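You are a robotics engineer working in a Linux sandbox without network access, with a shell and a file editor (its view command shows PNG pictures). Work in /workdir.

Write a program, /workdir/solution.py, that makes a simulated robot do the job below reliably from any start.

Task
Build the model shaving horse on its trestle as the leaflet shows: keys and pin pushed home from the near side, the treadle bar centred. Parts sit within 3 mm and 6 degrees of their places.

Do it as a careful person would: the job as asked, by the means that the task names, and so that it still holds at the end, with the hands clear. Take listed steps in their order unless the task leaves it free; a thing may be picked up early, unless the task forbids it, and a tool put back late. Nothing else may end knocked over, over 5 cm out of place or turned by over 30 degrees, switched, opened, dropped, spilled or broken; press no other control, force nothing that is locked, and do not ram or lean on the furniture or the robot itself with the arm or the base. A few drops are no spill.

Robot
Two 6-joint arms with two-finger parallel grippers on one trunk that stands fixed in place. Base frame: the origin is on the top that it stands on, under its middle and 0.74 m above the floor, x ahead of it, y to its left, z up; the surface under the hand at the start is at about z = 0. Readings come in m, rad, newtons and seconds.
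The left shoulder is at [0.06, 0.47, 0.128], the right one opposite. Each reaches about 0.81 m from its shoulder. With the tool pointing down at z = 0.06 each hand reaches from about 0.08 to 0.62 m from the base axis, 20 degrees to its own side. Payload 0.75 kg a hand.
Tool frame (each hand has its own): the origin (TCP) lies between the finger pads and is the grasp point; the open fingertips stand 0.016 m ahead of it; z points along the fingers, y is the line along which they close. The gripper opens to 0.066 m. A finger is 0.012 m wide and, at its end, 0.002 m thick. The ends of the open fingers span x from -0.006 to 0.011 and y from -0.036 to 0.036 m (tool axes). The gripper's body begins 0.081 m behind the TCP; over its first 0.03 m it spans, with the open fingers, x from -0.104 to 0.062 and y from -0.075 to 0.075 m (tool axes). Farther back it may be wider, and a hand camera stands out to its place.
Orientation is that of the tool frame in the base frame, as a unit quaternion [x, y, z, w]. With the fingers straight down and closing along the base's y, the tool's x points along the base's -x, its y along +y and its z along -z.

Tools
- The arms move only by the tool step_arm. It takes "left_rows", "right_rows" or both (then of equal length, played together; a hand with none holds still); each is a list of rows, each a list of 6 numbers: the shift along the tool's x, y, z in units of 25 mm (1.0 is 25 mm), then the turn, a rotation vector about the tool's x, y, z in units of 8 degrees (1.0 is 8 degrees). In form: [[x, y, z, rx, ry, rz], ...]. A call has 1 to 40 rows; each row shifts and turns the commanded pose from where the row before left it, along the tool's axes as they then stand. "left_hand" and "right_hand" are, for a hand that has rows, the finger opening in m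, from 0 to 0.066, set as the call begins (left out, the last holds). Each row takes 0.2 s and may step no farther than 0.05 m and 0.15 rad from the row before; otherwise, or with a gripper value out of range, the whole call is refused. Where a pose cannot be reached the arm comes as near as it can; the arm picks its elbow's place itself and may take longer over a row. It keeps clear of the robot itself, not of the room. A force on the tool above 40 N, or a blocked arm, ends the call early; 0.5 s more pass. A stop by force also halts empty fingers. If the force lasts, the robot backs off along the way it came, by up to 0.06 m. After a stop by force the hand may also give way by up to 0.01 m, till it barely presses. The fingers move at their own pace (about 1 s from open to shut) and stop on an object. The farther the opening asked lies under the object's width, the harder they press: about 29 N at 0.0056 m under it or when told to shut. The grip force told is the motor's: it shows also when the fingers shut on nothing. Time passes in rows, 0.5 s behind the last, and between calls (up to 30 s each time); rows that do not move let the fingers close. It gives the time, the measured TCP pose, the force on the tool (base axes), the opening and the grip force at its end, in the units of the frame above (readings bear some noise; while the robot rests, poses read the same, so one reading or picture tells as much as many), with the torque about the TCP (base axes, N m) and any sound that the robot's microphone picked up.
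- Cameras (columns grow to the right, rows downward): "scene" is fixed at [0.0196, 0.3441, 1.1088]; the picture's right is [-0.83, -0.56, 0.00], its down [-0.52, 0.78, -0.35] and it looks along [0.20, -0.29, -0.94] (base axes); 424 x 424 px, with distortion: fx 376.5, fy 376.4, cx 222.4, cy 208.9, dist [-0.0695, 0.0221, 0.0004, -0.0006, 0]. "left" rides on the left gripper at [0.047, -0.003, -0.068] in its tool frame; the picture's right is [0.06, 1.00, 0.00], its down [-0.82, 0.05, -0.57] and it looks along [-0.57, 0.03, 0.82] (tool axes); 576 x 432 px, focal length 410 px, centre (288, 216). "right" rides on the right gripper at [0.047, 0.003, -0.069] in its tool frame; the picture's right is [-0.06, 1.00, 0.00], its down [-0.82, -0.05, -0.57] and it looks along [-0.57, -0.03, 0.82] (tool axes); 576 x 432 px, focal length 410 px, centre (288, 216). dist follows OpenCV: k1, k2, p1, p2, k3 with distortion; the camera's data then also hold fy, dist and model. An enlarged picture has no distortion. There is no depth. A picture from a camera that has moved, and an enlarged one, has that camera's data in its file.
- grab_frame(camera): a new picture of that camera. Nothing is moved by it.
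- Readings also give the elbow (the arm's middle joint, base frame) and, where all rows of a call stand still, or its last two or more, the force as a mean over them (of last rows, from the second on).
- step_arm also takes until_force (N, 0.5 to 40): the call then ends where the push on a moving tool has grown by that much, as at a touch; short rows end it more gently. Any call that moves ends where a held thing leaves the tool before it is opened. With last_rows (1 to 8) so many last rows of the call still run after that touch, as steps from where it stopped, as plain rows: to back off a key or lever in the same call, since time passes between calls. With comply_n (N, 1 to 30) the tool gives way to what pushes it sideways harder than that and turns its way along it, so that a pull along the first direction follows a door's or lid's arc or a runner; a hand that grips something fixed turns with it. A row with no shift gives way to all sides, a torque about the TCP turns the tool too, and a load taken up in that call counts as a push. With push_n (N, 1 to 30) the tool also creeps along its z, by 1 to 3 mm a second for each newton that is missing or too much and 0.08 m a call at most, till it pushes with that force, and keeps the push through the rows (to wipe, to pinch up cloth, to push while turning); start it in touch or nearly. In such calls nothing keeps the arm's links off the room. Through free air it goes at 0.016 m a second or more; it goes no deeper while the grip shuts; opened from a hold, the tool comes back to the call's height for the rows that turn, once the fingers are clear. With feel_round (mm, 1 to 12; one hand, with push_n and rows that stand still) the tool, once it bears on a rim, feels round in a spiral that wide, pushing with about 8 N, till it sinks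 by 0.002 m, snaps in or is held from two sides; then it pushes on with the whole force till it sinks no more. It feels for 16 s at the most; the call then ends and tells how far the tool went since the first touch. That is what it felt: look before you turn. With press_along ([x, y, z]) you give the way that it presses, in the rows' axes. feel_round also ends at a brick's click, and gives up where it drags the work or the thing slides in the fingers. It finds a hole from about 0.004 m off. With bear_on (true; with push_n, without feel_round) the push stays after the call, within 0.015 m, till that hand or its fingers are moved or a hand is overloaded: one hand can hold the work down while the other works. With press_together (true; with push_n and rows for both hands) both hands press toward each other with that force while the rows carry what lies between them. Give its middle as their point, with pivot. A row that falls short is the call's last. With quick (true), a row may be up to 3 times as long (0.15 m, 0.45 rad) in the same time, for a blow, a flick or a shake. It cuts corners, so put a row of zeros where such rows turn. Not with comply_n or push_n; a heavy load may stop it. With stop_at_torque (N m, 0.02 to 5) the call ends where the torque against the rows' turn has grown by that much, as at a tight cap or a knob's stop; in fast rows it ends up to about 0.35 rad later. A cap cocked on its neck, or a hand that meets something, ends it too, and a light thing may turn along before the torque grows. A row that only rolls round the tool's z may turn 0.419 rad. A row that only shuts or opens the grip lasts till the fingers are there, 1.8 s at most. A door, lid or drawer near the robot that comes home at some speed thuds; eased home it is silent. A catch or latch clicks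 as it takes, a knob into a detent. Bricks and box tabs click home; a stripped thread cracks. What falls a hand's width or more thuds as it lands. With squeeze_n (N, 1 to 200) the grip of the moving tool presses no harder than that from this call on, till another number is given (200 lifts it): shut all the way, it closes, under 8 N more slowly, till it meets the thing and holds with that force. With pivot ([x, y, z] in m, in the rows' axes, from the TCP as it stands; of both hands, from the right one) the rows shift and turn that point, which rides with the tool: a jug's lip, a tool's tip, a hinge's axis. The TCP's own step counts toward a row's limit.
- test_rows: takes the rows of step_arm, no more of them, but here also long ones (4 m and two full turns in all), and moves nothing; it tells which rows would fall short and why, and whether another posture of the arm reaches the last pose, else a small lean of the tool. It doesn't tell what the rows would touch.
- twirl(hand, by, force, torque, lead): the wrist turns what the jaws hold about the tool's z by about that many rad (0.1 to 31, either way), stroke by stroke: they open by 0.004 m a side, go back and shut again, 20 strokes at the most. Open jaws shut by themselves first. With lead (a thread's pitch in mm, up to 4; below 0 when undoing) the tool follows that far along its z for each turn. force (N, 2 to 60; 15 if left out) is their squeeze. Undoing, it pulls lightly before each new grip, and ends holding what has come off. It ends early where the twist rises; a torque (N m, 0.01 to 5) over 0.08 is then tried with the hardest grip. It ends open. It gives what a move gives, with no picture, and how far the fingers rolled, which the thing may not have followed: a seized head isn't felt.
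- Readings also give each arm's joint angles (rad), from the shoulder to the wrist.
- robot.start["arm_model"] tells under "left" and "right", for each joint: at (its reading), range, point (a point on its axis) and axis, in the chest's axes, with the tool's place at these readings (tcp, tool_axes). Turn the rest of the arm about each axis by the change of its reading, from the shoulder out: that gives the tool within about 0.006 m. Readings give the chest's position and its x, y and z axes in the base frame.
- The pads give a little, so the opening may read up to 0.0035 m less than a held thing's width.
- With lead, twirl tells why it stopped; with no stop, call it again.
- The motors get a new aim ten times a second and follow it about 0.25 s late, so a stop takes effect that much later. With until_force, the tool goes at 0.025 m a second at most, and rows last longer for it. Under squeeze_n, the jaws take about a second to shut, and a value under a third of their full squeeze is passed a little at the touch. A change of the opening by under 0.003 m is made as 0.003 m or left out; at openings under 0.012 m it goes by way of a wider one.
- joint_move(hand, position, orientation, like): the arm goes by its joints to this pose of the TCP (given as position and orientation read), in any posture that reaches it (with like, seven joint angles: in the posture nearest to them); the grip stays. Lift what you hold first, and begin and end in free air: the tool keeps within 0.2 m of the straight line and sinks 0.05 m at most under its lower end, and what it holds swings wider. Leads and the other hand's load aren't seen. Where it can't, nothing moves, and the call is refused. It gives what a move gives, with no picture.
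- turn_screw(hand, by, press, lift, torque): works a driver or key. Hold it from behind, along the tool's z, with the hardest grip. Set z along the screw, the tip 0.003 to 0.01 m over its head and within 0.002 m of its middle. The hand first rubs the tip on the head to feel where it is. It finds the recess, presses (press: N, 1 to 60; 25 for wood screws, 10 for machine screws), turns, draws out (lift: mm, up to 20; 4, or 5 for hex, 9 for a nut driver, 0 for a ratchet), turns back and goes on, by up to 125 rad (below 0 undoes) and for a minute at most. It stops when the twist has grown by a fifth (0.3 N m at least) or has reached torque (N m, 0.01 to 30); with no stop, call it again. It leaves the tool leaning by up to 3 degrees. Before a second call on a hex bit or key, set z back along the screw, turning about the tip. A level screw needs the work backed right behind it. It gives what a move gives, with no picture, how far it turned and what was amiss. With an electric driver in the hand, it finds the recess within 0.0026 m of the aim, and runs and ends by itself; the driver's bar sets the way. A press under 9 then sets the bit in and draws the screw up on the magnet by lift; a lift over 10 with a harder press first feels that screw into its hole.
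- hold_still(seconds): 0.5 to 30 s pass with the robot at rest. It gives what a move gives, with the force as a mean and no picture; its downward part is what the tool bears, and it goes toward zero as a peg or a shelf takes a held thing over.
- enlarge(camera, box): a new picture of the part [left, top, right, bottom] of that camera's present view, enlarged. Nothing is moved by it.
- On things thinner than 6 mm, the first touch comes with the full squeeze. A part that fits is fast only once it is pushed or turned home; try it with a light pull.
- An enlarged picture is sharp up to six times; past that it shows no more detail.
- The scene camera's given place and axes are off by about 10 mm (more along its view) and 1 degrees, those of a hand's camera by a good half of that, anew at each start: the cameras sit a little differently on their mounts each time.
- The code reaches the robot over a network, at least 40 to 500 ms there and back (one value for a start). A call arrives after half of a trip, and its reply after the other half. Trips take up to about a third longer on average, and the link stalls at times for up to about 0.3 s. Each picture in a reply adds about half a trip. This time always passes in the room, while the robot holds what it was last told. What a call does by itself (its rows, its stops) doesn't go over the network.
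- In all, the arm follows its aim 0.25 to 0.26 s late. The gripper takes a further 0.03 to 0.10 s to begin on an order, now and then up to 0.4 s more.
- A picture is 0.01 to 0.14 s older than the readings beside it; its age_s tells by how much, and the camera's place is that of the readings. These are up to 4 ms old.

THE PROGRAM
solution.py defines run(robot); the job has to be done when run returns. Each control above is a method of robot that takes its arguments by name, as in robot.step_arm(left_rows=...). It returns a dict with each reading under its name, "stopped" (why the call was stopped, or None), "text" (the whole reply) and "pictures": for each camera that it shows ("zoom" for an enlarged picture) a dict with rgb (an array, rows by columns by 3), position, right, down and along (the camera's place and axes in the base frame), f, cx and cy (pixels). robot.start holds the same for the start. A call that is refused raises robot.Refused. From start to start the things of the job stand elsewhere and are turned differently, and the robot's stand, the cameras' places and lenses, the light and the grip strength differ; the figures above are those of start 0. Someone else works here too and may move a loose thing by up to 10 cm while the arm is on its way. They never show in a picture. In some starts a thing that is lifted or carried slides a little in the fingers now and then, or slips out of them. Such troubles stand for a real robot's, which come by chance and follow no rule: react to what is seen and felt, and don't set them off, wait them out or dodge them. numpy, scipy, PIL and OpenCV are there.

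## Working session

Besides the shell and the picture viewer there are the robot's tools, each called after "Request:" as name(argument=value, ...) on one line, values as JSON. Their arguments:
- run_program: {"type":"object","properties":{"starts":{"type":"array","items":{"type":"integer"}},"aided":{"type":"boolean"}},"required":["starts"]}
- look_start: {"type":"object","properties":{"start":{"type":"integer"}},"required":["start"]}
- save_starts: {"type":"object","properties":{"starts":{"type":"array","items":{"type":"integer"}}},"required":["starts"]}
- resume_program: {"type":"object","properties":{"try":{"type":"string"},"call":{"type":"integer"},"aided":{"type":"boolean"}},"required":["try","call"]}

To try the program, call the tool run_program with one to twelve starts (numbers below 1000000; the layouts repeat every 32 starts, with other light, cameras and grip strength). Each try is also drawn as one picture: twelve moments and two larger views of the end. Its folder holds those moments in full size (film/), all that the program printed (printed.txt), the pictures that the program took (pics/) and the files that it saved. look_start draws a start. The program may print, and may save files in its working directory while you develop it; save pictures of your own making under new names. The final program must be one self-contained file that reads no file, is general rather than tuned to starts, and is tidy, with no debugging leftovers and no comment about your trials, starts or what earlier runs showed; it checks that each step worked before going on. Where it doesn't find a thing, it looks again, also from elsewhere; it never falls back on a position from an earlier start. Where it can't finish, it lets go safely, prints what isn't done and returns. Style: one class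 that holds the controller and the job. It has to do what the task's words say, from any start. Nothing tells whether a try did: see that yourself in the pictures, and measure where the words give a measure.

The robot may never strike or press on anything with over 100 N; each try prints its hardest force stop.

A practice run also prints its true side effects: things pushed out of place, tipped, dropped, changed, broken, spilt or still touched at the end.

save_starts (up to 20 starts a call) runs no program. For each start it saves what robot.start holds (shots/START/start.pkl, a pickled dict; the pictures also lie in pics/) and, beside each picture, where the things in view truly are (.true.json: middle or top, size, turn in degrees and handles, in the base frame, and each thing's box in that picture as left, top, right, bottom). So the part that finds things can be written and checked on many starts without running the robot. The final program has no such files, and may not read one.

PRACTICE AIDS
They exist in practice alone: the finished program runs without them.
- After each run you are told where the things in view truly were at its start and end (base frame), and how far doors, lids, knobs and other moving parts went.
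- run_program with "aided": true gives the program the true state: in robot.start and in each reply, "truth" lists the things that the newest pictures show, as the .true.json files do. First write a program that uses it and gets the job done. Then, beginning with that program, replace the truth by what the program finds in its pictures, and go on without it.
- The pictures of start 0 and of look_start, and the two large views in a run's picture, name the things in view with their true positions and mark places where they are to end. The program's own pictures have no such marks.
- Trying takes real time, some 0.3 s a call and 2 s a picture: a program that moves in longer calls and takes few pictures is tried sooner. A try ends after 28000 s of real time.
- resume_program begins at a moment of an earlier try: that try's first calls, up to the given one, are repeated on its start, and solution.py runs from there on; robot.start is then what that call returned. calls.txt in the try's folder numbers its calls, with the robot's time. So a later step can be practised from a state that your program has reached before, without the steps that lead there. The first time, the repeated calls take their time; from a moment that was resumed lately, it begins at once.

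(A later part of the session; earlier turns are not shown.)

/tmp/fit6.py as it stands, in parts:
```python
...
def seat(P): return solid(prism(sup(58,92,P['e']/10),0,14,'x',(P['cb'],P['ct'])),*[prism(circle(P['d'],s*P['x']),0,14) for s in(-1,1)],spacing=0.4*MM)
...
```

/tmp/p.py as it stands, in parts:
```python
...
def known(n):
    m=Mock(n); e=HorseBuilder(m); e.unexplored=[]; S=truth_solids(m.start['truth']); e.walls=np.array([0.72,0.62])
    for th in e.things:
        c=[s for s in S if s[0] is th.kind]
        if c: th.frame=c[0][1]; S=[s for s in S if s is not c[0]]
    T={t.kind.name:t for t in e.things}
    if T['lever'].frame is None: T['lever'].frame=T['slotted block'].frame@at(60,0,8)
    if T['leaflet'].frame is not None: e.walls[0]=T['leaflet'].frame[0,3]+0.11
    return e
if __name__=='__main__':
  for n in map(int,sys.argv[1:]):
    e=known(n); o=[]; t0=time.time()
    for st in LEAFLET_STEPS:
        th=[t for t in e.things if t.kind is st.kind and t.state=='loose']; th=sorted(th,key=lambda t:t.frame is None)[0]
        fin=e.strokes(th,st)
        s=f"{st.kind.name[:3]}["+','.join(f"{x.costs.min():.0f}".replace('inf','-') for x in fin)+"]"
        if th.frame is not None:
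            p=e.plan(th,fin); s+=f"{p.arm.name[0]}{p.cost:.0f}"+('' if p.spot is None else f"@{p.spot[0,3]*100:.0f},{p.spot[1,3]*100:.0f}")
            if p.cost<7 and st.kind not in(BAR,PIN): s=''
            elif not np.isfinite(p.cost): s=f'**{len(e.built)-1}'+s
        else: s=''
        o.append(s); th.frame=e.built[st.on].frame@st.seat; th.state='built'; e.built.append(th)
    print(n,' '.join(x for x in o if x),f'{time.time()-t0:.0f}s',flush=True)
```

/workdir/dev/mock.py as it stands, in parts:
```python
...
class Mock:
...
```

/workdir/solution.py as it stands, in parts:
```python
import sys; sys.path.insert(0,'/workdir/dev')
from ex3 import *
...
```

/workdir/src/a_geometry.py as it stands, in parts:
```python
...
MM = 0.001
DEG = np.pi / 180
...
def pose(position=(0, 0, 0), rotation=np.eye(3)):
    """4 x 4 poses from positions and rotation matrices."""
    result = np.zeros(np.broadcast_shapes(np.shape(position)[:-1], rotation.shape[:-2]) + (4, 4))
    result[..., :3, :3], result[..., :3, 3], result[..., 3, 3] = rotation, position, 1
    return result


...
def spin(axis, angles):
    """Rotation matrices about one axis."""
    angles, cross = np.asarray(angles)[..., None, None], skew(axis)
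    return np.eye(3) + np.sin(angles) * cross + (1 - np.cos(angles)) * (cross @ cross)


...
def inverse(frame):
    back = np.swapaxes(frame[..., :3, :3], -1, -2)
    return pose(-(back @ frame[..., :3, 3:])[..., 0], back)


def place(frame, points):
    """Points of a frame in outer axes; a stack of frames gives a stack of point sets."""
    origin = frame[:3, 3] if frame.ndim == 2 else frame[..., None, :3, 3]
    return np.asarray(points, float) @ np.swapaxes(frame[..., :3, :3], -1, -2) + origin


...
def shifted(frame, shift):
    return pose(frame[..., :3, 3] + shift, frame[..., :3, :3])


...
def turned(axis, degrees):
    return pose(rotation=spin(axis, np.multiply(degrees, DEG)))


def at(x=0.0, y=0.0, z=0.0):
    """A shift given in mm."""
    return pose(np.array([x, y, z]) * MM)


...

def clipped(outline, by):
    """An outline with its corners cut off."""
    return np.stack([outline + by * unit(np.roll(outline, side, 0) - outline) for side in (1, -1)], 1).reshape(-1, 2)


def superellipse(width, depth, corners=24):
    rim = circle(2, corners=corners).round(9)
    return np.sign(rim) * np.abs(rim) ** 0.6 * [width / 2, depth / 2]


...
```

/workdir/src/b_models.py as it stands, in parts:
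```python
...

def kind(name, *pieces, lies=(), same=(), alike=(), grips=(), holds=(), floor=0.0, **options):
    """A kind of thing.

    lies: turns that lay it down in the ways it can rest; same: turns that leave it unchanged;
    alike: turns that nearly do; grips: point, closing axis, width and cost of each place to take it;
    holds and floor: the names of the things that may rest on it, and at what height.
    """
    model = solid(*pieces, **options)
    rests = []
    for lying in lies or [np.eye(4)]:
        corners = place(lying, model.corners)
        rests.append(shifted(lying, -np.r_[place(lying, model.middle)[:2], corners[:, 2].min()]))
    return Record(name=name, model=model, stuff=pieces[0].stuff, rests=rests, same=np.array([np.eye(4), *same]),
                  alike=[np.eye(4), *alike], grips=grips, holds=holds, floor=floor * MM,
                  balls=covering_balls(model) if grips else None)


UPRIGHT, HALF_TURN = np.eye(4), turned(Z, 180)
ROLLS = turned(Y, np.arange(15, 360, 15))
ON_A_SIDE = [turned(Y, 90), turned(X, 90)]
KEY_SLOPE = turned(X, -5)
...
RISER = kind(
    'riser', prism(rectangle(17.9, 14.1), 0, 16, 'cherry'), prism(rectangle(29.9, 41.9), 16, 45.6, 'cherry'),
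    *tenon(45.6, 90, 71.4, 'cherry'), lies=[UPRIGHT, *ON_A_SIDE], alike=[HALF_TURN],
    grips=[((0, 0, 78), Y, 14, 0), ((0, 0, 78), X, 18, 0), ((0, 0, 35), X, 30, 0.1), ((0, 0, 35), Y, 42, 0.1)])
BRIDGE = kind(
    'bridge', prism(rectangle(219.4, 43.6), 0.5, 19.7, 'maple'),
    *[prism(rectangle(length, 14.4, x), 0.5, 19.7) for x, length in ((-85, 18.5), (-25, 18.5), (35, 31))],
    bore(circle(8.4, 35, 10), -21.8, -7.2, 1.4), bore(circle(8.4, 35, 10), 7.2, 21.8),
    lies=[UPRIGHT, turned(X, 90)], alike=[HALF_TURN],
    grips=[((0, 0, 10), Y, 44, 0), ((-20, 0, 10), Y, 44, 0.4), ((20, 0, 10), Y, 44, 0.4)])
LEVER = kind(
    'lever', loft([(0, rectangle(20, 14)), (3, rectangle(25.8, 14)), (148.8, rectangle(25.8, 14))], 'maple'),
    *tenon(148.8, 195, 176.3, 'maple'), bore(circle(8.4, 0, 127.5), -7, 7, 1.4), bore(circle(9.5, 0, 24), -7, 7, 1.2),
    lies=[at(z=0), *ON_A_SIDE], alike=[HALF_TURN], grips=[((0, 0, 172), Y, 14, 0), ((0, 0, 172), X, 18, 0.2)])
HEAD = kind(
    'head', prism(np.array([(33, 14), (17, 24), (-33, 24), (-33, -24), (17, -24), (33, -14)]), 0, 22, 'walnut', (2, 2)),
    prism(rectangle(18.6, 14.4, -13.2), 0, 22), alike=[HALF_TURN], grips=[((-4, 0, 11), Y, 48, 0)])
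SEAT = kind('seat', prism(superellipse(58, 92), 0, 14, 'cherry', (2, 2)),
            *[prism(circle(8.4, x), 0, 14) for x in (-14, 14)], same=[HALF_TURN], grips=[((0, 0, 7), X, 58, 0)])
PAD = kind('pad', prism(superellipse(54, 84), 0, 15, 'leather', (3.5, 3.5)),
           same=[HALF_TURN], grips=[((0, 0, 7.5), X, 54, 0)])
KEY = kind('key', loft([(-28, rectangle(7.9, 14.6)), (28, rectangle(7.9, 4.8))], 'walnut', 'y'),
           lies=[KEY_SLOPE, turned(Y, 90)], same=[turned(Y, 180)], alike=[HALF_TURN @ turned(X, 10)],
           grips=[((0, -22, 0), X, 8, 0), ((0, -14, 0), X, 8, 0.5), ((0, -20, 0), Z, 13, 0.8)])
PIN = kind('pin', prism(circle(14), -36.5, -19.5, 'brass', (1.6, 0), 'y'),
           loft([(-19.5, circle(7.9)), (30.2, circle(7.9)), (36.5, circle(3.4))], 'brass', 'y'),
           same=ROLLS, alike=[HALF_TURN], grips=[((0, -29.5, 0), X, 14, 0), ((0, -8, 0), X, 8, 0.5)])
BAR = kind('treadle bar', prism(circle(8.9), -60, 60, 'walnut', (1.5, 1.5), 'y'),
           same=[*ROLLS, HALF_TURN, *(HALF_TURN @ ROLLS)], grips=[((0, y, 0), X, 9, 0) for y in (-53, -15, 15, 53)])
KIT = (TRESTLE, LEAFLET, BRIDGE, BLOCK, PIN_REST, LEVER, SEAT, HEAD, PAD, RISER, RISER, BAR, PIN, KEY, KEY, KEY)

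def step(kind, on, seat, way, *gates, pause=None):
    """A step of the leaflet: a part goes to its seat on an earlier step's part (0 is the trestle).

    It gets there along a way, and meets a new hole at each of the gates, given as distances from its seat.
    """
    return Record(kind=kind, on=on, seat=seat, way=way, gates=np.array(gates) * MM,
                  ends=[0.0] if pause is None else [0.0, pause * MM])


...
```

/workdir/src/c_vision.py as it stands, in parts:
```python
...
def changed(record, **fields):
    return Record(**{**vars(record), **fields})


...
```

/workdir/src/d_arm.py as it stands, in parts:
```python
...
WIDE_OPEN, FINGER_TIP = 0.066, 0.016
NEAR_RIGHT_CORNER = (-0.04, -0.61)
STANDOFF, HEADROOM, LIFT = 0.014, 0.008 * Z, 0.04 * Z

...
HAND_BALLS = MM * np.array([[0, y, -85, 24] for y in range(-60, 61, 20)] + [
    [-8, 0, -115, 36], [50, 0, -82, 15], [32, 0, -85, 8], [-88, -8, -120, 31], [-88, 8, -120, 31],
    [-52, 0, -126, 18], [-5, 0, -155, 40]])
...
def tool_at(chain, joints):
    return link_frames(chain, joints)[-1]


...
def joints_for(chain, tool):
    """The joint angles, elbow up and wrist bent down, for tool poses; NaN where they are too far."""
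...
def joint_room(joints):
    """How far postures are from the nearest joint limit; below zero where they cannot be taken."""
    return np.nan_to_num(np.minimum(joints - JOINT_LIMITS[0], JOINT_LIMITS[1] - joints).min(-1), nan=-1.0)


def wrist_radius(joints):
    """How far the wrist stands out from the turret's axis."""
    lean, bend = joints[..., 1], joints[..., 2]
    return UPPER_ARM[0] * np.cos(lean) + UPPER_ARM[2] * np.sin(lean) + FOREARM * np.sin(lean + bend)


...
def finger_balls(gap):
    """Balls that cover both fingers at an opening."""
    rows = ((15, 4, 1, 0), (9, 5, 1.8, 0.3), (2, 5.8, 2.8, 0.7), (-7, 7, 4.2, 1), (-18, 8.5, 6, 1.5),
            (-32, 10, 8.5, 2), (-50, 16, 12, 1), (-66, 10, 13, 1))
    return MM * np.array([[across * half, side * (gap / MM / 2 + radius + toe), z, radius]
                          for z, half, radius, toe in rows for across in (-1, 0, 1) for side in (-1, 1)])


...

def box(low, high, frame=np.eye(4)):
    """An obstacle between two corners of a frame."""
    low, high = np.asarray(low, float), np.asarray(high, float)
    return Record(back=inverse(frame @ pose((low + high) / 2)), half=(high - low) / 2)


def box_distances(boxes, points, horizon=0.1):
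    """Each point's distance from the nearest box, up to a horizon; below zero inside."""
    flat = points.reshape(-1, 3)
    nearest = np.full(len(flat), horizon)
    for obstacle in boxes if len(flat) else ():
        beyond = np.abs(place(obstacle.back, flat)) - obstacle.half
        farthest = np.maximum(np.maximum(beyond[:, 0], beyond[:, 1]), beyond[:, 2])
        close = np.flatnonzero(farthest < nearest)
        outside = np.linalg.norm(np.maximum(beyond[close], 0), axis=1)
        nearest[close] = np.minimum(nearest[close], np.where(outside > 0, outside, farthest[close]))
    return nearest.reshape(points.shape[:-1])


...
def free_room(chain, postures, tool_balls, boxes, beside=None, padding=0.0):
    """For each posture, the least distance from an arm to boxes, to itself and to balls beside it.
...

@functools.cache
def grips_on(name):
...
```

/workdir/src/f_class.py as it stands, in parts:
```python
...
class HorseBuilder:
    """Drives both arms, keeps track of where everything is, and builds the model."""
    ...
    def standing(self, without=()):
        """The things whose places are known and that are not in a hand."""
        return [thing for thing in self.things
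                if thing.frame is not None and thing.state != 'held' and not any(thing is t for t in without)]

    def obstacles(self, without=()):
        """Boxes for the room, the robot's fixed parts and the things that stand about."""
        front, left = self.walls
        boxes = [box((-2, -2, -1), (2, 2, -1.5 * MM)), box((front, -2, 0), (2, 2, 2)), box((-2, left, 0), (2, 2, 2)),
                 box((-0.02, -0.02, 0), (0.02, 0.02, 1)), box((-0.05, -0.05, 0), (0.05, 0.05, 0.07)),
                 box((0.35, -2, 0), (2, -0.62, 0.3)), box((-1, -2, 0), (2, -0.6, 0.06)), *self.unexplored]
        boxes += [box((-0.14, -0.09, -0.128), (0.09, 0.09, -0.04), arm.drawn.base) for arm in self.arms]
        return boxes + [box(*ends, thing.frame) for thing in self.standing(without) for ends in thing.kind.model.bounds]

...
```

View /tmp/m.png

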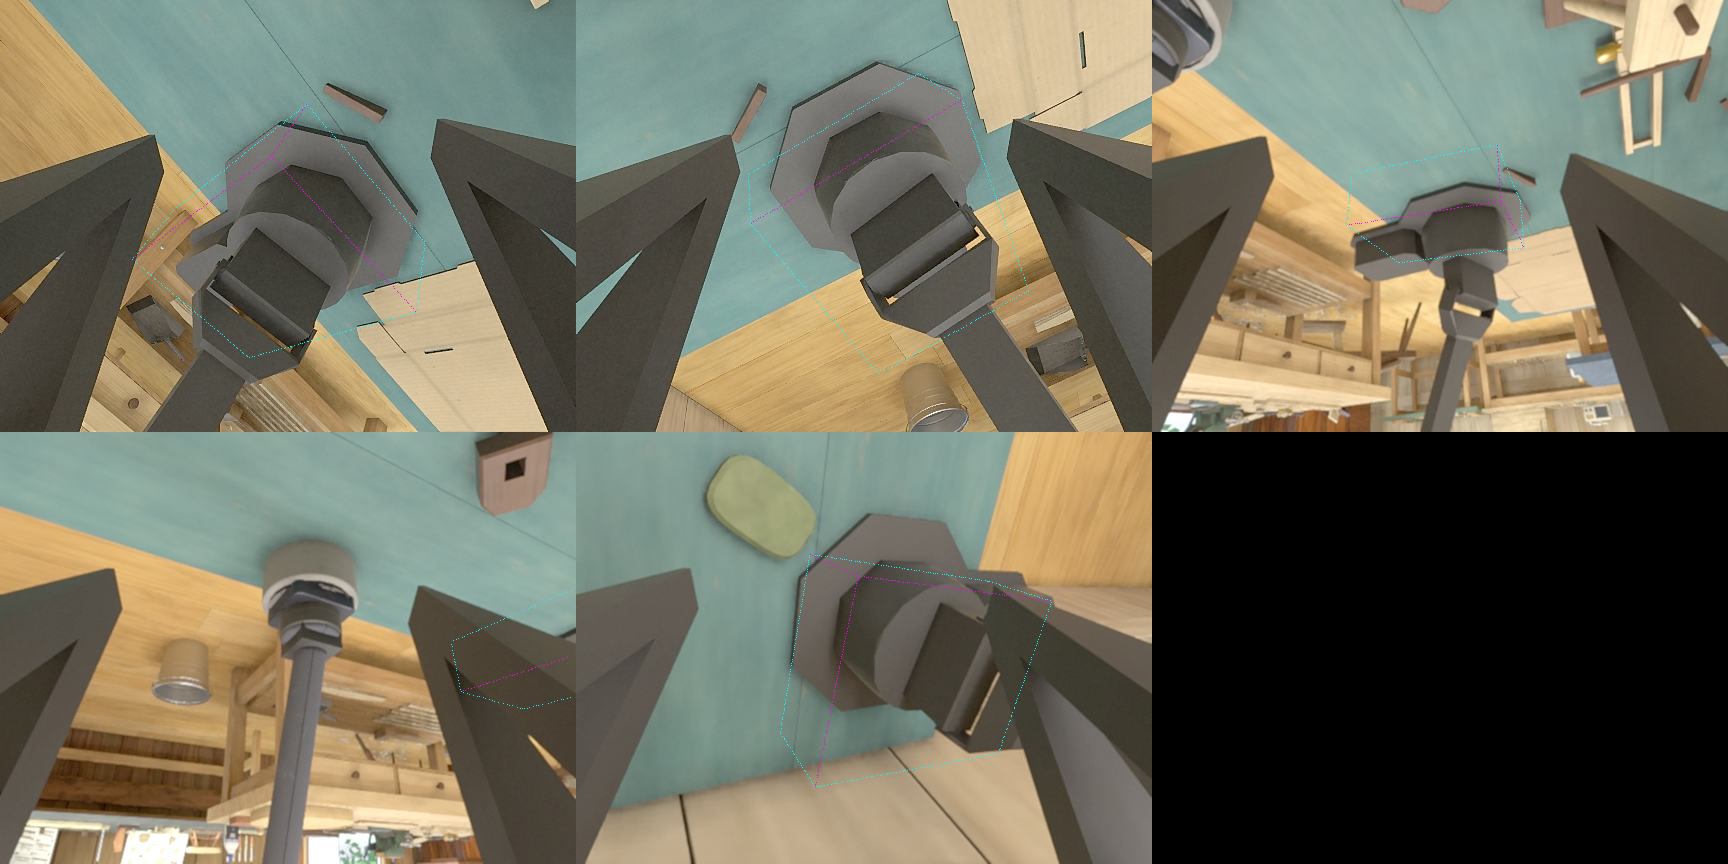

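```bash
cd /workdir
cat > /tmp/a.py <<'E'
import sys; sys.path.insert(0,'/workdir/dev')
from core import *
from mock import Mock
import re
from scipy.optimize import minimize
L=pickle.load(open('/workdir/runs/018_start3/lim.pkl','rb'))
e=HorseBuilder(Mock(3))
balls=np.r_[HAND_BALLS,finger_balls(0.066)]; C=[]
for h,m,Q,t in L:
    r=re.search(r'row (\d+)',t)
    if m!=3 or not r or 'body' not in t.split('(row')[1][:80]: continue
    k=int(r.group(1)); a=e.arms[HANDS.index(h)]
    if k<15: continue
    s=float(re.search(r'short by ([\d.]+) m',t).group(1))
    T=tool_at(a.drawn,Q[k-2:k]); d=np.linalg.norm(T[1,:3,3]-T[0,:3,3]); q=Q[k-1]+(Q[k-2]-Q[k-1])*min(1,s/d)
    C.append(place(inverse(a.drawn.base)@tool_at(a.drawn,q),balls[:,:3])+[0,0,0.128])
C=np.array(C); print(len(C))
def room(p):
    r1,z1,r2,z2,z3=p; rad=np.hypot(C[...,0],C[...,1]); z=C[...,2]
    d1=np.hypot(rad,z-z1)-r1; d2=np.hypot(rad,z-np.clip(z,z2,z3))-r2
    return (np.minimum(d1,d2)-balls[:,3]).min(1)
for p in ([.105,0,.07,.06,.14],[.12,0.01,.08,.06,.14],[.115,0.0,.085,.05,.12]): print(p,np.percentile(room(p),[0,10,25,50,75,90,100])*1000)
r=minimize(lambda p:np.abs(room(p)).mean(),[.12,0.01,.08,.06,.14],method='Nelder-Mead'); print(r.x,np.percentile(room(r.x),[0,10,25,50,75,90,100])*1000)
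rad=np.hypot(C[...,0],C[...,1])-balls[:,3]
d=np.minimum(np.hypot(rad+balls[:,3],C[...,2])-.115,np.hypot(rad+balls[:,3],C[...,2]-np.clip(C[...,2],.05,.12))-.085)-balls[:,3]
for c,x in sorted(zip(C,d),key=lambda v:-v[1].min())[:14]: i=x.argmin(); print(i,round(x[i]*1000),c[i].round(3))
E
timeout 100 python3 /tmp/a.py
```

```text
52
[0.105, 0, 0.07, 0.06, 0.14] [-21.1455 -12.0361   0.6914  15.0567  21.2308  25.7835  40.7916]
[0.12, 0.01, 0.08, 0.06, 0.14] [-31.1455 -22.0361 -12.0269  -1.696    4.4917   9.294   20.5073]
[0.115, 0.0, 0.085, 0.05, 0.12] [-34.6594 -24.0921 -12.0098   4.4548  10.9034  14.1742  30.7916]
[ 0.1171  0.0232  0.0589 -0.0381  0.2483] [-21.4238 -11.7988  -4.5719   0.0009   4.0836   8.4116  17.2182]
18 31 [0.113 0.047 0.081]
15 30 [ 0.095 -0.071  0.085]
55 20 [0.098 0.095 0.054]
6 17 [0.128 0.023 0.086]
15 15 [ 0.012 -0.114  0.063]
0 14 [0.053 0.088 0.189]
6 14 [ 0.131 -0.053  0.058]
8 14 [0.12  0.004 0.079]
6 13 [ 0.123 -0.055  0.071]
18 12 [ 0.115 -0.043  0.038]
10 11 [ 0.12  -0.072  0.072]
24 11 [ 0.123 -0.028  0.019]
10 11 [0.125 0.024 0.119]
55 11 [ 0.042 -0.1    0.12 ]
```

```bash
cd /workdir; python3 - <<'E'
p='src/a_geometry.py'; s=open(p).read()
a=s.index("def clipped"); b=s.index("def superellipse"); s=s[:a]+s[b:]
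open(p,'w').write(s)

p='src/b_models.py'; s=open(p).read()
s=s.replace("def kind(name, *pieces, lies=(), same=(), alike=(), grips=(), holds=(), floor=0.0, **options):","def kind(name, *pieces, lies=(), same=(), alike=(), mark=None, tip=(0, 0, 0), grips=(), holds=(), floor=0.0, **options):")
s=s.replace("""    alike: turns that nearly do; grips: point, closing axis, width and cost of each place to take it;
""","""    alike: turns that nearly do; mark: a point, and an axis to view it along, that tells those apart;
    tip: the point that meets its hole or peg; grips: point, closing axis, width and cost of each place to take it;
""")
s=s.replace("alike=[np.eye(4), *alike], grips=grips,","alike=[np.eye(4), *alike], mark=mark, tip=np.multiply(tip, MM), grips=grips,")
s=s.replace("lies=[UPRIGHT, *ON_A_SIDE], alike=[HALF_TURN],\n","lies=[UPRIGHT, *ON_A_SIDE], alike=[HALF_TURN], mark=((0, 0, 71), Y),\n")
s=s.replace("lies=[UPRIGHT, turned(X, 90)], alike=[HALF_TURN],","lies=[UPRIGHT, turned(X, 90)], alike=[HALF_TURN], tip=(-55, 0, 0),")
s=s.replace("lies=[at(z=0), *ON_A_SIDE], alike=[HALF_TURN], grips=","lies=[UPRIGHT, *ON_A_SIDE], alike=[HALF_TURN], mark=((0, 0, 176), Y),\n    grips=")
s=s.replace("0, 22), alike=[HALF_TURN], grips=[((-4","0, 22), alike=[HALF_TURN], tip=(-13, 0, 0), grips=[((-4")
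s=s.replace("alike=[HALF_TURN @ turned(X, 10)],\n","alike=[HALF_TURN @ turned(X, 10)],\n           mark=((0, 0, 0), X), tip=(0, 28, 0),\n")
s=s.replace("same=ROLLS, alike=[HALF_TURN], grips=[((0, -29.5, 0), X, 14, 0), ((0, -8, 0), X, 8, 0.5)])","same=ROLLS, alike=[HALF_TURN], tip=(0, 36, 0), grips=[((0, -30, 0), X, 14, 0), ((0, -8, 0), X, 8, 0.5)])")
s=s.replace("for y in (-53, -15, 15, 53)])","for y in (-54, -20, 20, 54)])")
a=s.index("def step(")
s=s[:a]+'''def step(kind, on, seat, way, *gates, rise=0.0, pauses=(), play=(0.4, 0.3, 0.3, 0.4, 0.4, 0.4)):
    """A step of the leaflet: a part goes to its seat on an earlier step's part (0 is the trestle).

    It gets there along a way and meets a new hole at each of the gates, which are depths: distances from its seat.
    It enters higher by the rise, may be let go at the pauses, and sits with a play in mm and degrees.
    """
    return Record(kind=kind, on=on, seat=seat, way=way, gates=np.multiply(gates, MM), rise=rise * MM,
                  ends=np.multiply([0, *pauses], MM), play=np.multiply(play, np.repeat([MM, DEG], 3)))


def key_step(on, height):
    return step(KEY, on, at(0, 3, height) @ KEY_SLOPE, Y, 38, rise=2.5, play=(0.4, 2, 0.5, 1, 2, 1.5))


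LEAFLET_STEPS = (
    step(RISER, 0, at(-155, 0, 90), -Z, 16), step(RISER, 0, at(-95, 0, 90), -Z, 16),
    step(BRIDGE, 0, at(-70, 0, 135.3), -Z, 44.2, play=(0.5, 0.3, 0.6, 0.4, 1, 0.3)),
    key_step(1, 70.3), key_step(2, 70.3),
    step(LEVER, 0, at(-34.6, 0, 17), -Z, 138, 89, play=(1.5, 0.3, 1.5, 0.3, 1, 0.6)),
    step(PIN, 3, at(35, -2.3, 10), Y, 56, pauses=(12, 26), play=(0.3, 1, 0.3, 0.5, 0, 0.5)),
    step(BAR, 6, at(0, 0, 24), Y, 67, pauses=(10, 20, 31, 42), play=(0.3, 1.5, 0.5, 1.5, 0, 1.5)),
    step(HEAD, 6, at(13.2, 0, 148.8), -Z, 46.2, play=(0.4, 0.3, 0.4, 0.7, 1, 1)), key_step(6, 175.3),
    step(SEAT, 0, at(130, 0, 106), -Z, 22), step(PAD, 0, at(130, 0, 120), -Z, 8))
'''
open(p,'w').write(s)

p='src/d_arm.py'; s=open(p).read()
s=s.replace("STANDOFF, HEADROOM, LIFT = 0.014, 0.008 * Z, 0.04 * Z","STANDOFF, HEADROOM, LIFT, RETREAT = 0.014, 0.008 * Z, 0.04 * Z, at(z=-40)")
s=s.replace('''def box(low, high, frame=np.eye(4)):
    """An obstacle between two corners of a frame."""''','''def box(low, high, frame=np.eye(4), skin=0.0):
    """An obstacle between two corners of a frame, grown on all sides by a skin."""''')
s=s.replace("half=(high - low) / 2)","half=(high - low) / 2, skin=skin)")
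s=s.replace("close = np.flatnonzero(farthest < nearest)","close = np.flatnonzero(farthest - obstacle.skin < nearest)")
s=s.replace("np.where(outside > 0, outside, farthest[close]))","np.where(outside > 0, outside, farthest[close]) - obstacle.skin)")
a=s.index("@functools.cache")
s=s[:a]+'''def grip_set(tools, widths, costs):
    """Ways to hold a part: the tool's poses in its frame, the fingers' gaps on it, and how poor each hold is."""
    return Record(tools=np.array(tools), widths=np.array(widths), costs=np.array(costs))


def some_grips(grips, which):
    return grip_set(grips.tools[which], grips.widths[which], grips.costs[which])


@functools.cache
def grips_on(name, askew=False):
    """The grips that lie flat on a part's faces, or else some that are askew and will only do to carry it."""
    kind = next(each for each in KIT if each.name == name)
    boxes, random, grips = [box(*ends) for ends in kind.model.bounds], np.random.default_rng(2), []
    for (point, axis, width, cost), side in itertools.product(kind.grips, (1, -1)):
        angles, backs = np.reshape(np.meshgrid(np.arange(0, 360, 7.5) * DEG, np.array([0, 7, 10.5, 13]) * MM), (2, -1))
        angles, backs = (np.tile(values, 60 if askew else 1) for values in (angles, backs))
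        skews, slides = askew * random.normal(0, [[[15 * DEG]], [[0.2 * kind.model.radius]]], (2, len(angles), 3)) * (1 - axis)
        along = spin(axis, angles) @ np.roll(axis, 1)
        across = np.broadcast_to(side * axis, along.shape)
        axes = Rotation.from_rotvec(skews).as_matrix() @ np.stack([np.cross(across, along), across, along], -1)
        tools = pose(np.multiply(point, MM) + slides - axes[..., 2] * backs[:, None], axes)
        slant = np.linalg.norm(skews, axis=1)
        widths = np.round((width + 10 * np.sin(slant)) / np.cos(slant)) * MM
        toes = place(tools, [[0, 0, FINGER_TIP - 3 * MM]]) + axes[:, None, :, 1] * (0.49 * width * MM / np.cos(slant))[:, None, None] * [[-1], [1]]
        keep = (box_distances(boxes, toes) < 0).all(1) & (widths < WIDE_OPEN - 4 * MM) & (slant < 35 * DEG)
        for each in np.unique(widths[keep]):
            balls, chosen = np.r_[HAND_BALLS + [0, 0, 0, 8 * MM], finger_balls(each + 2 * MM)], keep & (widths == each)
            keep[chosen] = np.all(box_distances(boxes, place(tools[chosen], balls[:, :3])) > balls[:, 3], 1)
        costs = cost + 0.7 * (backs / 0.013) ** 3 + 4 * slant + 20 * np.linalg.norm(slides, axis=1)
        grips.append((tools[keep], widths[keep], costs[keep]))
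    return grip_set(*map(np.concatenate, zip(*grips)))


def opening_for(width):
    return min(width + 12 * MM, WIDE_OPEN)
'''
open(p,'w').write(s)

p='src/f_class.py'; s=open(p).read()
s=s.replace("""        boxes += [box((-0.14, -0.09, -0.128), (0.09, 0.09, -0.04), arm.drawn.base) for arm in self.arms]
""","""        for base in (arm.drawn.base for arm in self.arms):
            boxes += [box(-0.108 * Z, -0.108 * Z, base, 0.119), box(-0.1 * Z, -0.013 * Z, base, 0.065),
                      box((-0.2, -0.06, -0.128), (0, 0.06, -0.045), base)]
""")
open(p,'w').write(s)
E
cat > src/h_plan.py <<'E'

    # ------------------------------------------------------------ choosing grips

    @staticmethod
    def ease(arm, tools):
        """The postures for stacks of tool poses, and for each stack a cost that is endless if it is out of reach."""
        postures = joints_for(arm.chain, tools)
        room = np.minimum(joint_room(postures), 5 * (np.nan_to_num(wrist_radius(postures)) - 0.11)).min(0)
        smooth = np.abs(postures - postures[0]).max((0, -1)) < 0.9
        costs = 0.04 / (np.abs(room) + 0.03) + 1.2 * (1 + tools[0, ..., 2, 2])
        return postures, np.where((room > 0.012) & smooth, costs, np.inf)

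    def grip_costs(self, arm, thing, grips, frames, lead):
        """For each pose of a part and each grip, the cost of taking or leaving it there and carrying it by a lead."""
        tools, boxes = frames[:, None] @ grips.tools, self.obstacles([thing])
        table, chosen = np.full(tools.shape[:2], np.inf), tools[..., 2, 2] < 0.3
        chosen[chosen] = np.all(box_distances(boxes, place(tools[chosen], HAND_BALLS[[0, 6, 8, 10], :3])) > 0.018, -1)
        tools, widths = tools[chosen], np.broadcast_to(grips.widths, chosen.shape)[chosen]
        postures, costs = self.ease(arm, np.stack([tools, tools @ RETREAT, shifted(tools, lead), shifted(tools, lead / 2)]))
        for width, stage in itertools.product(np.unique(widths), range(len(postures))):
            balls = np.r_[HAND_BALLS, finger_balls(opening_for(width) if stage < 2 else width)]
            which = np.isfinite(costs) & (widths == width)
            room = free_room(arm.chain, postures[stage][which], balls, boxes, padding=6 * MM)
            costs[which] += np.where(room > 0.5 * MM, 1 * MM / (np.abs(room) + 0.5 * MM), np.inf)
        table[chosen] = costs
        return table

    def way_out(self, step, side):
        return -side * self.built[step.on].frame[:3, :3] @ step.way

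    def homes(self, step):
        """The poses in which a step's part is in its place."""
        return self.built[step.on].frame @ step.seat @ step.kind.same

    def stroke(self, arm, thing, step, side, start, end):
        """A move of a part from one depth, or from outside, to another; with each grip's cost and home pose."""
        grips, out = grips_on(thing.kind.name), self.way_out(step, side)
        frames = shifted(self.homes(step), out * end)
        lead = out * (step.gates[0] + STANDOFF - end) + HEADROOM if start is None else out * (start - end)
        costs = self.grip_costs(arm, thing, grips, frames, lead) + grips.costs
        if start is not None and np.isfinite(costs).any():
            costs += self.grip_costs(arm, thing, grips, shifted(frames, lead), np.zeros(3)) / 2
        return Record(arm=arm, step=step, side=side, end=end, costs=costs.min(0), homes=costs.argmin(0))

    def first_strokes(self, thing, step):
        """The strokes that bring a part from outside either home, or to a pause from which it can be got home."""
        strokes = []
        for side in (1, -1) if step.kind is BAR else (1,):
            strokes += [self.stroke(arm, thing, step, side, None, 0.0) for arm in self.arms]
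            if len(step.ends) > 1:
                rest = min(self.stroke(arm, thing, step, side, step.ends[1], 0.0).costs.min() for arm in self.arms)
                pauses = [self.stroke(arm, thing, step, side, None, step.ends[-1]) for arm in self.arms if np.isfinite(rest)]
                strokes += [changed(each, costs=each.costs + rest + 1) for each in pauses]
        return strokes

    def plan_onward(self, thing, step):
        """The plan to take a part that is partway in as far as one grip can."""
        strokes = []
        for end in step.ends[(step.ends < thing.depth - 4 * MM) | (step.ends == 0)]:
            strokes += [self.stroke(arm, thing, step, thing.side, thing.depth, end) for arm in self.arms]
            if min(each.costs.min() for each in strokes) < 5:
                break
        stroke = min(strokes, key=lambda each: each.costs.min() + 100 * each.end)
        best = self.cheapest(stroke.costs, thing)
        thing.frame = shifted(self.homes(step)[stroke.homes[best]], self.way_out(step, thing.side) * thing.depth)
        return Record(cost=stroke.costs[best], arm=stroke.arm, grip=some_grips(grips_on(thing.kind.name), [best]),
                      stroke=changed(stroke, home=stroke.homes[best]))

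    def cheapest(self, costs, thing):
        """The number of a low cost, chosen the more at random the more often the part has given trouble."""
        return np.argmin(costs + thing.failures * self.random.uniform(0, 0.5, len(costs)))

    def free_spots(self, thing):
        """Some poses in which a part could be laid down on the table with room all round."""
        balls, count = thing.kind.balls, 12000
        x, y, yaw = self.random.uniform((0.06, -0.5, -np.pi), (0.58, 0.5, np.pi), (count, 3)).T
        rests = np.array(thing.kind.rests)[self.random.integers(len(thing.kind.rests), size=count)]
        frames = pose(np.c_[x, y, np.zeros(count)], spin(Z, yaw)) @ rests
        room = box_distances(self.obstacles([thing])[1:], place(frames, balls[:, :3])) - balls[:, 3]
        return frames[room.min(1) > 12 * MM]

    def best_spot(self, thing, spots, legs):
        """The spot that is cheapest for all the legs, each an arm and its grips: the cost, the pose and the first grip."""
        legs = [(arm, some_grips(grips, np.argsort(grips.costs)[:min(60, np.isfinite(grips.costs).sum())])) for arm, grips in legs]
        rough = np.zeros(len(spots))
        for arm, grips in legs:
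            tools = spots[:, None] @ grips.tools
            costs = np.full(tools.shape[:2], np.inf)
            level = (tools[..., 2, 2] < -0.3) & (place(tools, finger_balls(0.02)[:6, :3])[..., 2].min(-1) > -3 * MM)
            costs[level] = self.ease(arm, tools[level][None])[1]
            rough = rough + (costs + grips.costs).min(1, initial=np.inf)
            spots, rough = spots[np.isfinite(rough)], rough[np.isfinite(rough)]
        if not len(spots):
            return np.inf, None, None
        spots = spots[np.argsort(rough + self.random.uniform(0, 0.8, len(rough)))[:150]]
        tables = [self.grip_costs(arm, thing, grips, spots, LIFT) + grips.costs for arm, grips in legs]
        totals = sum(table.min(1) for table in tables)
        best = totals.argmin()
        return totals[best], spots[best], some_grips(legs[0][1], [tables[0][best].argmin()])

    def finishing_legs(self, thing, strokes):
        """Each arm with its grips, costed by the cheapest of its strokes."""
        grips = grips_on(thing.kind.name)
        return [(arm, changed(grips, costs=np.min([each.costs for each in strokes if each.arm is arm], 0))) for arm in self.arms]

    def plan(self, thing, strokes):
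        """The arm and grip to take a loose part with, and its stroke if it need not be laid down and taken anew."""
        grips = grips_on(thing.kind.name)
        taking = {arm.name: self.grip_costs(arm, thing, grips, thing.frame[None], LIFT)[0] for arm in self.arms}
        stroke = min(strokes, key=lambda each: (taking[each.arm.name] + each.costs).min())
        costs = taking[stroke.arm.name] + stroke.costs
        best = self.cheapest(costs, thing)
        plans = [Record(cost=costs[best], arm=stroke.arm, grip=some_grips(grips, [best]), stroke=changed(stroke, home=stroke.homes[best]))]
        if plans[0].cost > 8:
            spots = self.free_spots(thing)
            for arm, leg in itertools.product(self.arms, self.finishing_legs(thing, strokes)):
                cost, _, grip = self.best_spot(thing, spots, [(arm, changed(grips, costs=taking[arm.name] + grips.costs)), leg])
                plans.append(Record(cost=cost + 2, arm=arm, grip=grip, stroke=None))
        for askew, arm in itertools.product((False, True), self.arms):
            if min(each.cost for each in plans) > 12:
                grips = grips_on(thing.kind.name, askew)
                costs = self.grip_costs(arm, thing, grips, thing.frame[None], LIFT)[0] + grips.costs
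                best = self.cheapest(costs, thing)
                plans.append(Record(cost=costs[best] + 9, arm=arm, grip=some_grips(grips, [best]), stroke=None))
        return min(plans, key=lambda each: each.cost)
E
python3 - <<'E'
s=open('/tmp/p.py').read()
a=s.index("if __name__")
s=s[:a].replace("    T={t.kind","    for t in e.things: t.failures=0\n    T={t.kind").replace("    return e","    e.walls[0]=max(e.walls[0],max(t.frame[0,3] for t in e.standing())+0.06)\n    return e")+'''if __name__=='__main__':
  for n in map(int,sys.argv[1:]):
    e=known(n); o=[]; t0=time.time()
    for st in LEAFLET_STEPS:
        th=[t for t in e.things if t.kind is st.kind and t.state=='loose']; th=sorted(th,key=lambda t:t.frame is None)[0]
        if th.frame is not None:
            fin=e.first_strokes(th,st); p=e.plan(th,fin); nm=f'{len(e.built)-1}{st.kind.name[:3]}'
            s=f"{nm}:{p.arm.name[0]}{p.cost:.0f}"+('R' if p.stroke is None else '')
            if not np.isfinite(min(x.costs.min() for x in fin)): s='**GOAL'+s
            if p.stroke is not None and p.stroke.end>0:
                th.side,th.depth=p.stroke.side,p.stroke.end; s+=f'[{th.side}'
                while th.depth>0:
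                    q=e.plan_onward(th,st); s+=f' {q.arm.name[0]}{q.stroke.end*1000:.0f}/{q.cost:.0f}'; th.depth=q.stroke.end
                    if not np.isfinite(q.cost): s='**'+s; break
                s+=']'
            if not np.isfinite(p.cost): s='**'+s
            if p.cost>9 or st.kind in(BAR,PIN): o.append(s)
        th.frame=e.built[st.on].frame@st.seat; th.state='built'; e.built.append(th)
    print(n,' '.join(o),f'{time.time()-t0:.0f}s',flush=True)
'''
open('/tmp/p.py','w').write(s)
E
export OMP_NUM_THREADS=1; (timeout 570 python3 /tmp/p.py $(seq 0 15) > /tmp/p0.txt 2>&1 &  timeout 570 python3 /tmp/p.py $(seq 16 31) > /tmp/p1.txt 2>&1; wait); cat /tmp/p0.txt /tmp/p1.txt
```

```text
0 6pin:r2 7tre:r5[1 l10/2 l0/2] 11pad:l11R 14s
1 6pin:r6R 7tre:r4[1 l10/2 l0/2] 11pad:l11R 15s
2 6pin:r2 7tre:r4[1 l0/2] 12s
3 6pin:r2 7tre:r4[1 l20/2 l0/2] 21s
4 6pin:r6R 7tre:r4[1 l0/2] 9key:r12R 15s
5 6pin:r2 7tre:r5[1 l20/2 l0/2] 13s
6 6pin:r1 7tre:r3 26s
7 6pin:r2 7tre:r5[1 l10/2 l0/2] 14s
8 6pin:r2 7tre:r5[1 l20/2 l0/1] 12s
9 4key:r13R 6pin:r2 7tre:r4[1 r20/2 l0/1] 21s
10 6pin:r2 7tre:r4[1 l0/2] 17s
11 6pin:r2 7tre:r3 29s
12 6pin:r2 7tre:r4[1 l0/2] 13s
13 6pin:r2 7tre:r5[1 l0/3] 15s
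14 4key:r11R 6pin:r1 7tre:r3 14s
15 6pin:r7R 7tre:r4[1 l20/2 l0/2] 18s
16 3key:r12R 6pin:r8R 7tre:r4[-1 l0/1] 10sea:r11R 14s
17 6pin:r1 7tre:r4[1 l0/2] 20s
18 6pin:r1 7tre:r4[1 l0/2] 22s
19 6pin:r1 7tre:r4[1 l0/1] 24s
20 6pin:r2 7tre:r4[-1 l0/2] 12s
21 6pin:r6R 7tre:r4[1 l0/2] 17s
22 6pin:r2 7tre:r4[1 l0/3] 15s
23 6pin:r1 7tre:r3 17s
24 **4key:linf 6pin:r3[1 l0/1] 7tre:r6R 12s
25 6pin:r2 7tre:r4[-1 r20/2 l0/1] **10sea:linf 12s
26 6pin:r1 7tre:r4[-1 l0/2] 20s
27 0ris:l12R 6pin:r3 **GOAL7tre:r10R 17s
28 2bri:l12R 6pin:r2 7tre:r5[1 r20/2 l10/3 l0/2] 14s
29 6pin:r7R 7tre:r4[-1 l0/2] 12s
30 6pin:r2 7tre:r5[1 r31/2 r20/2 l0/2] **8hea:linf 11pad:l11R 13s
31 6pin:r4[1 r0/1] 7tre:r6R 22s
```

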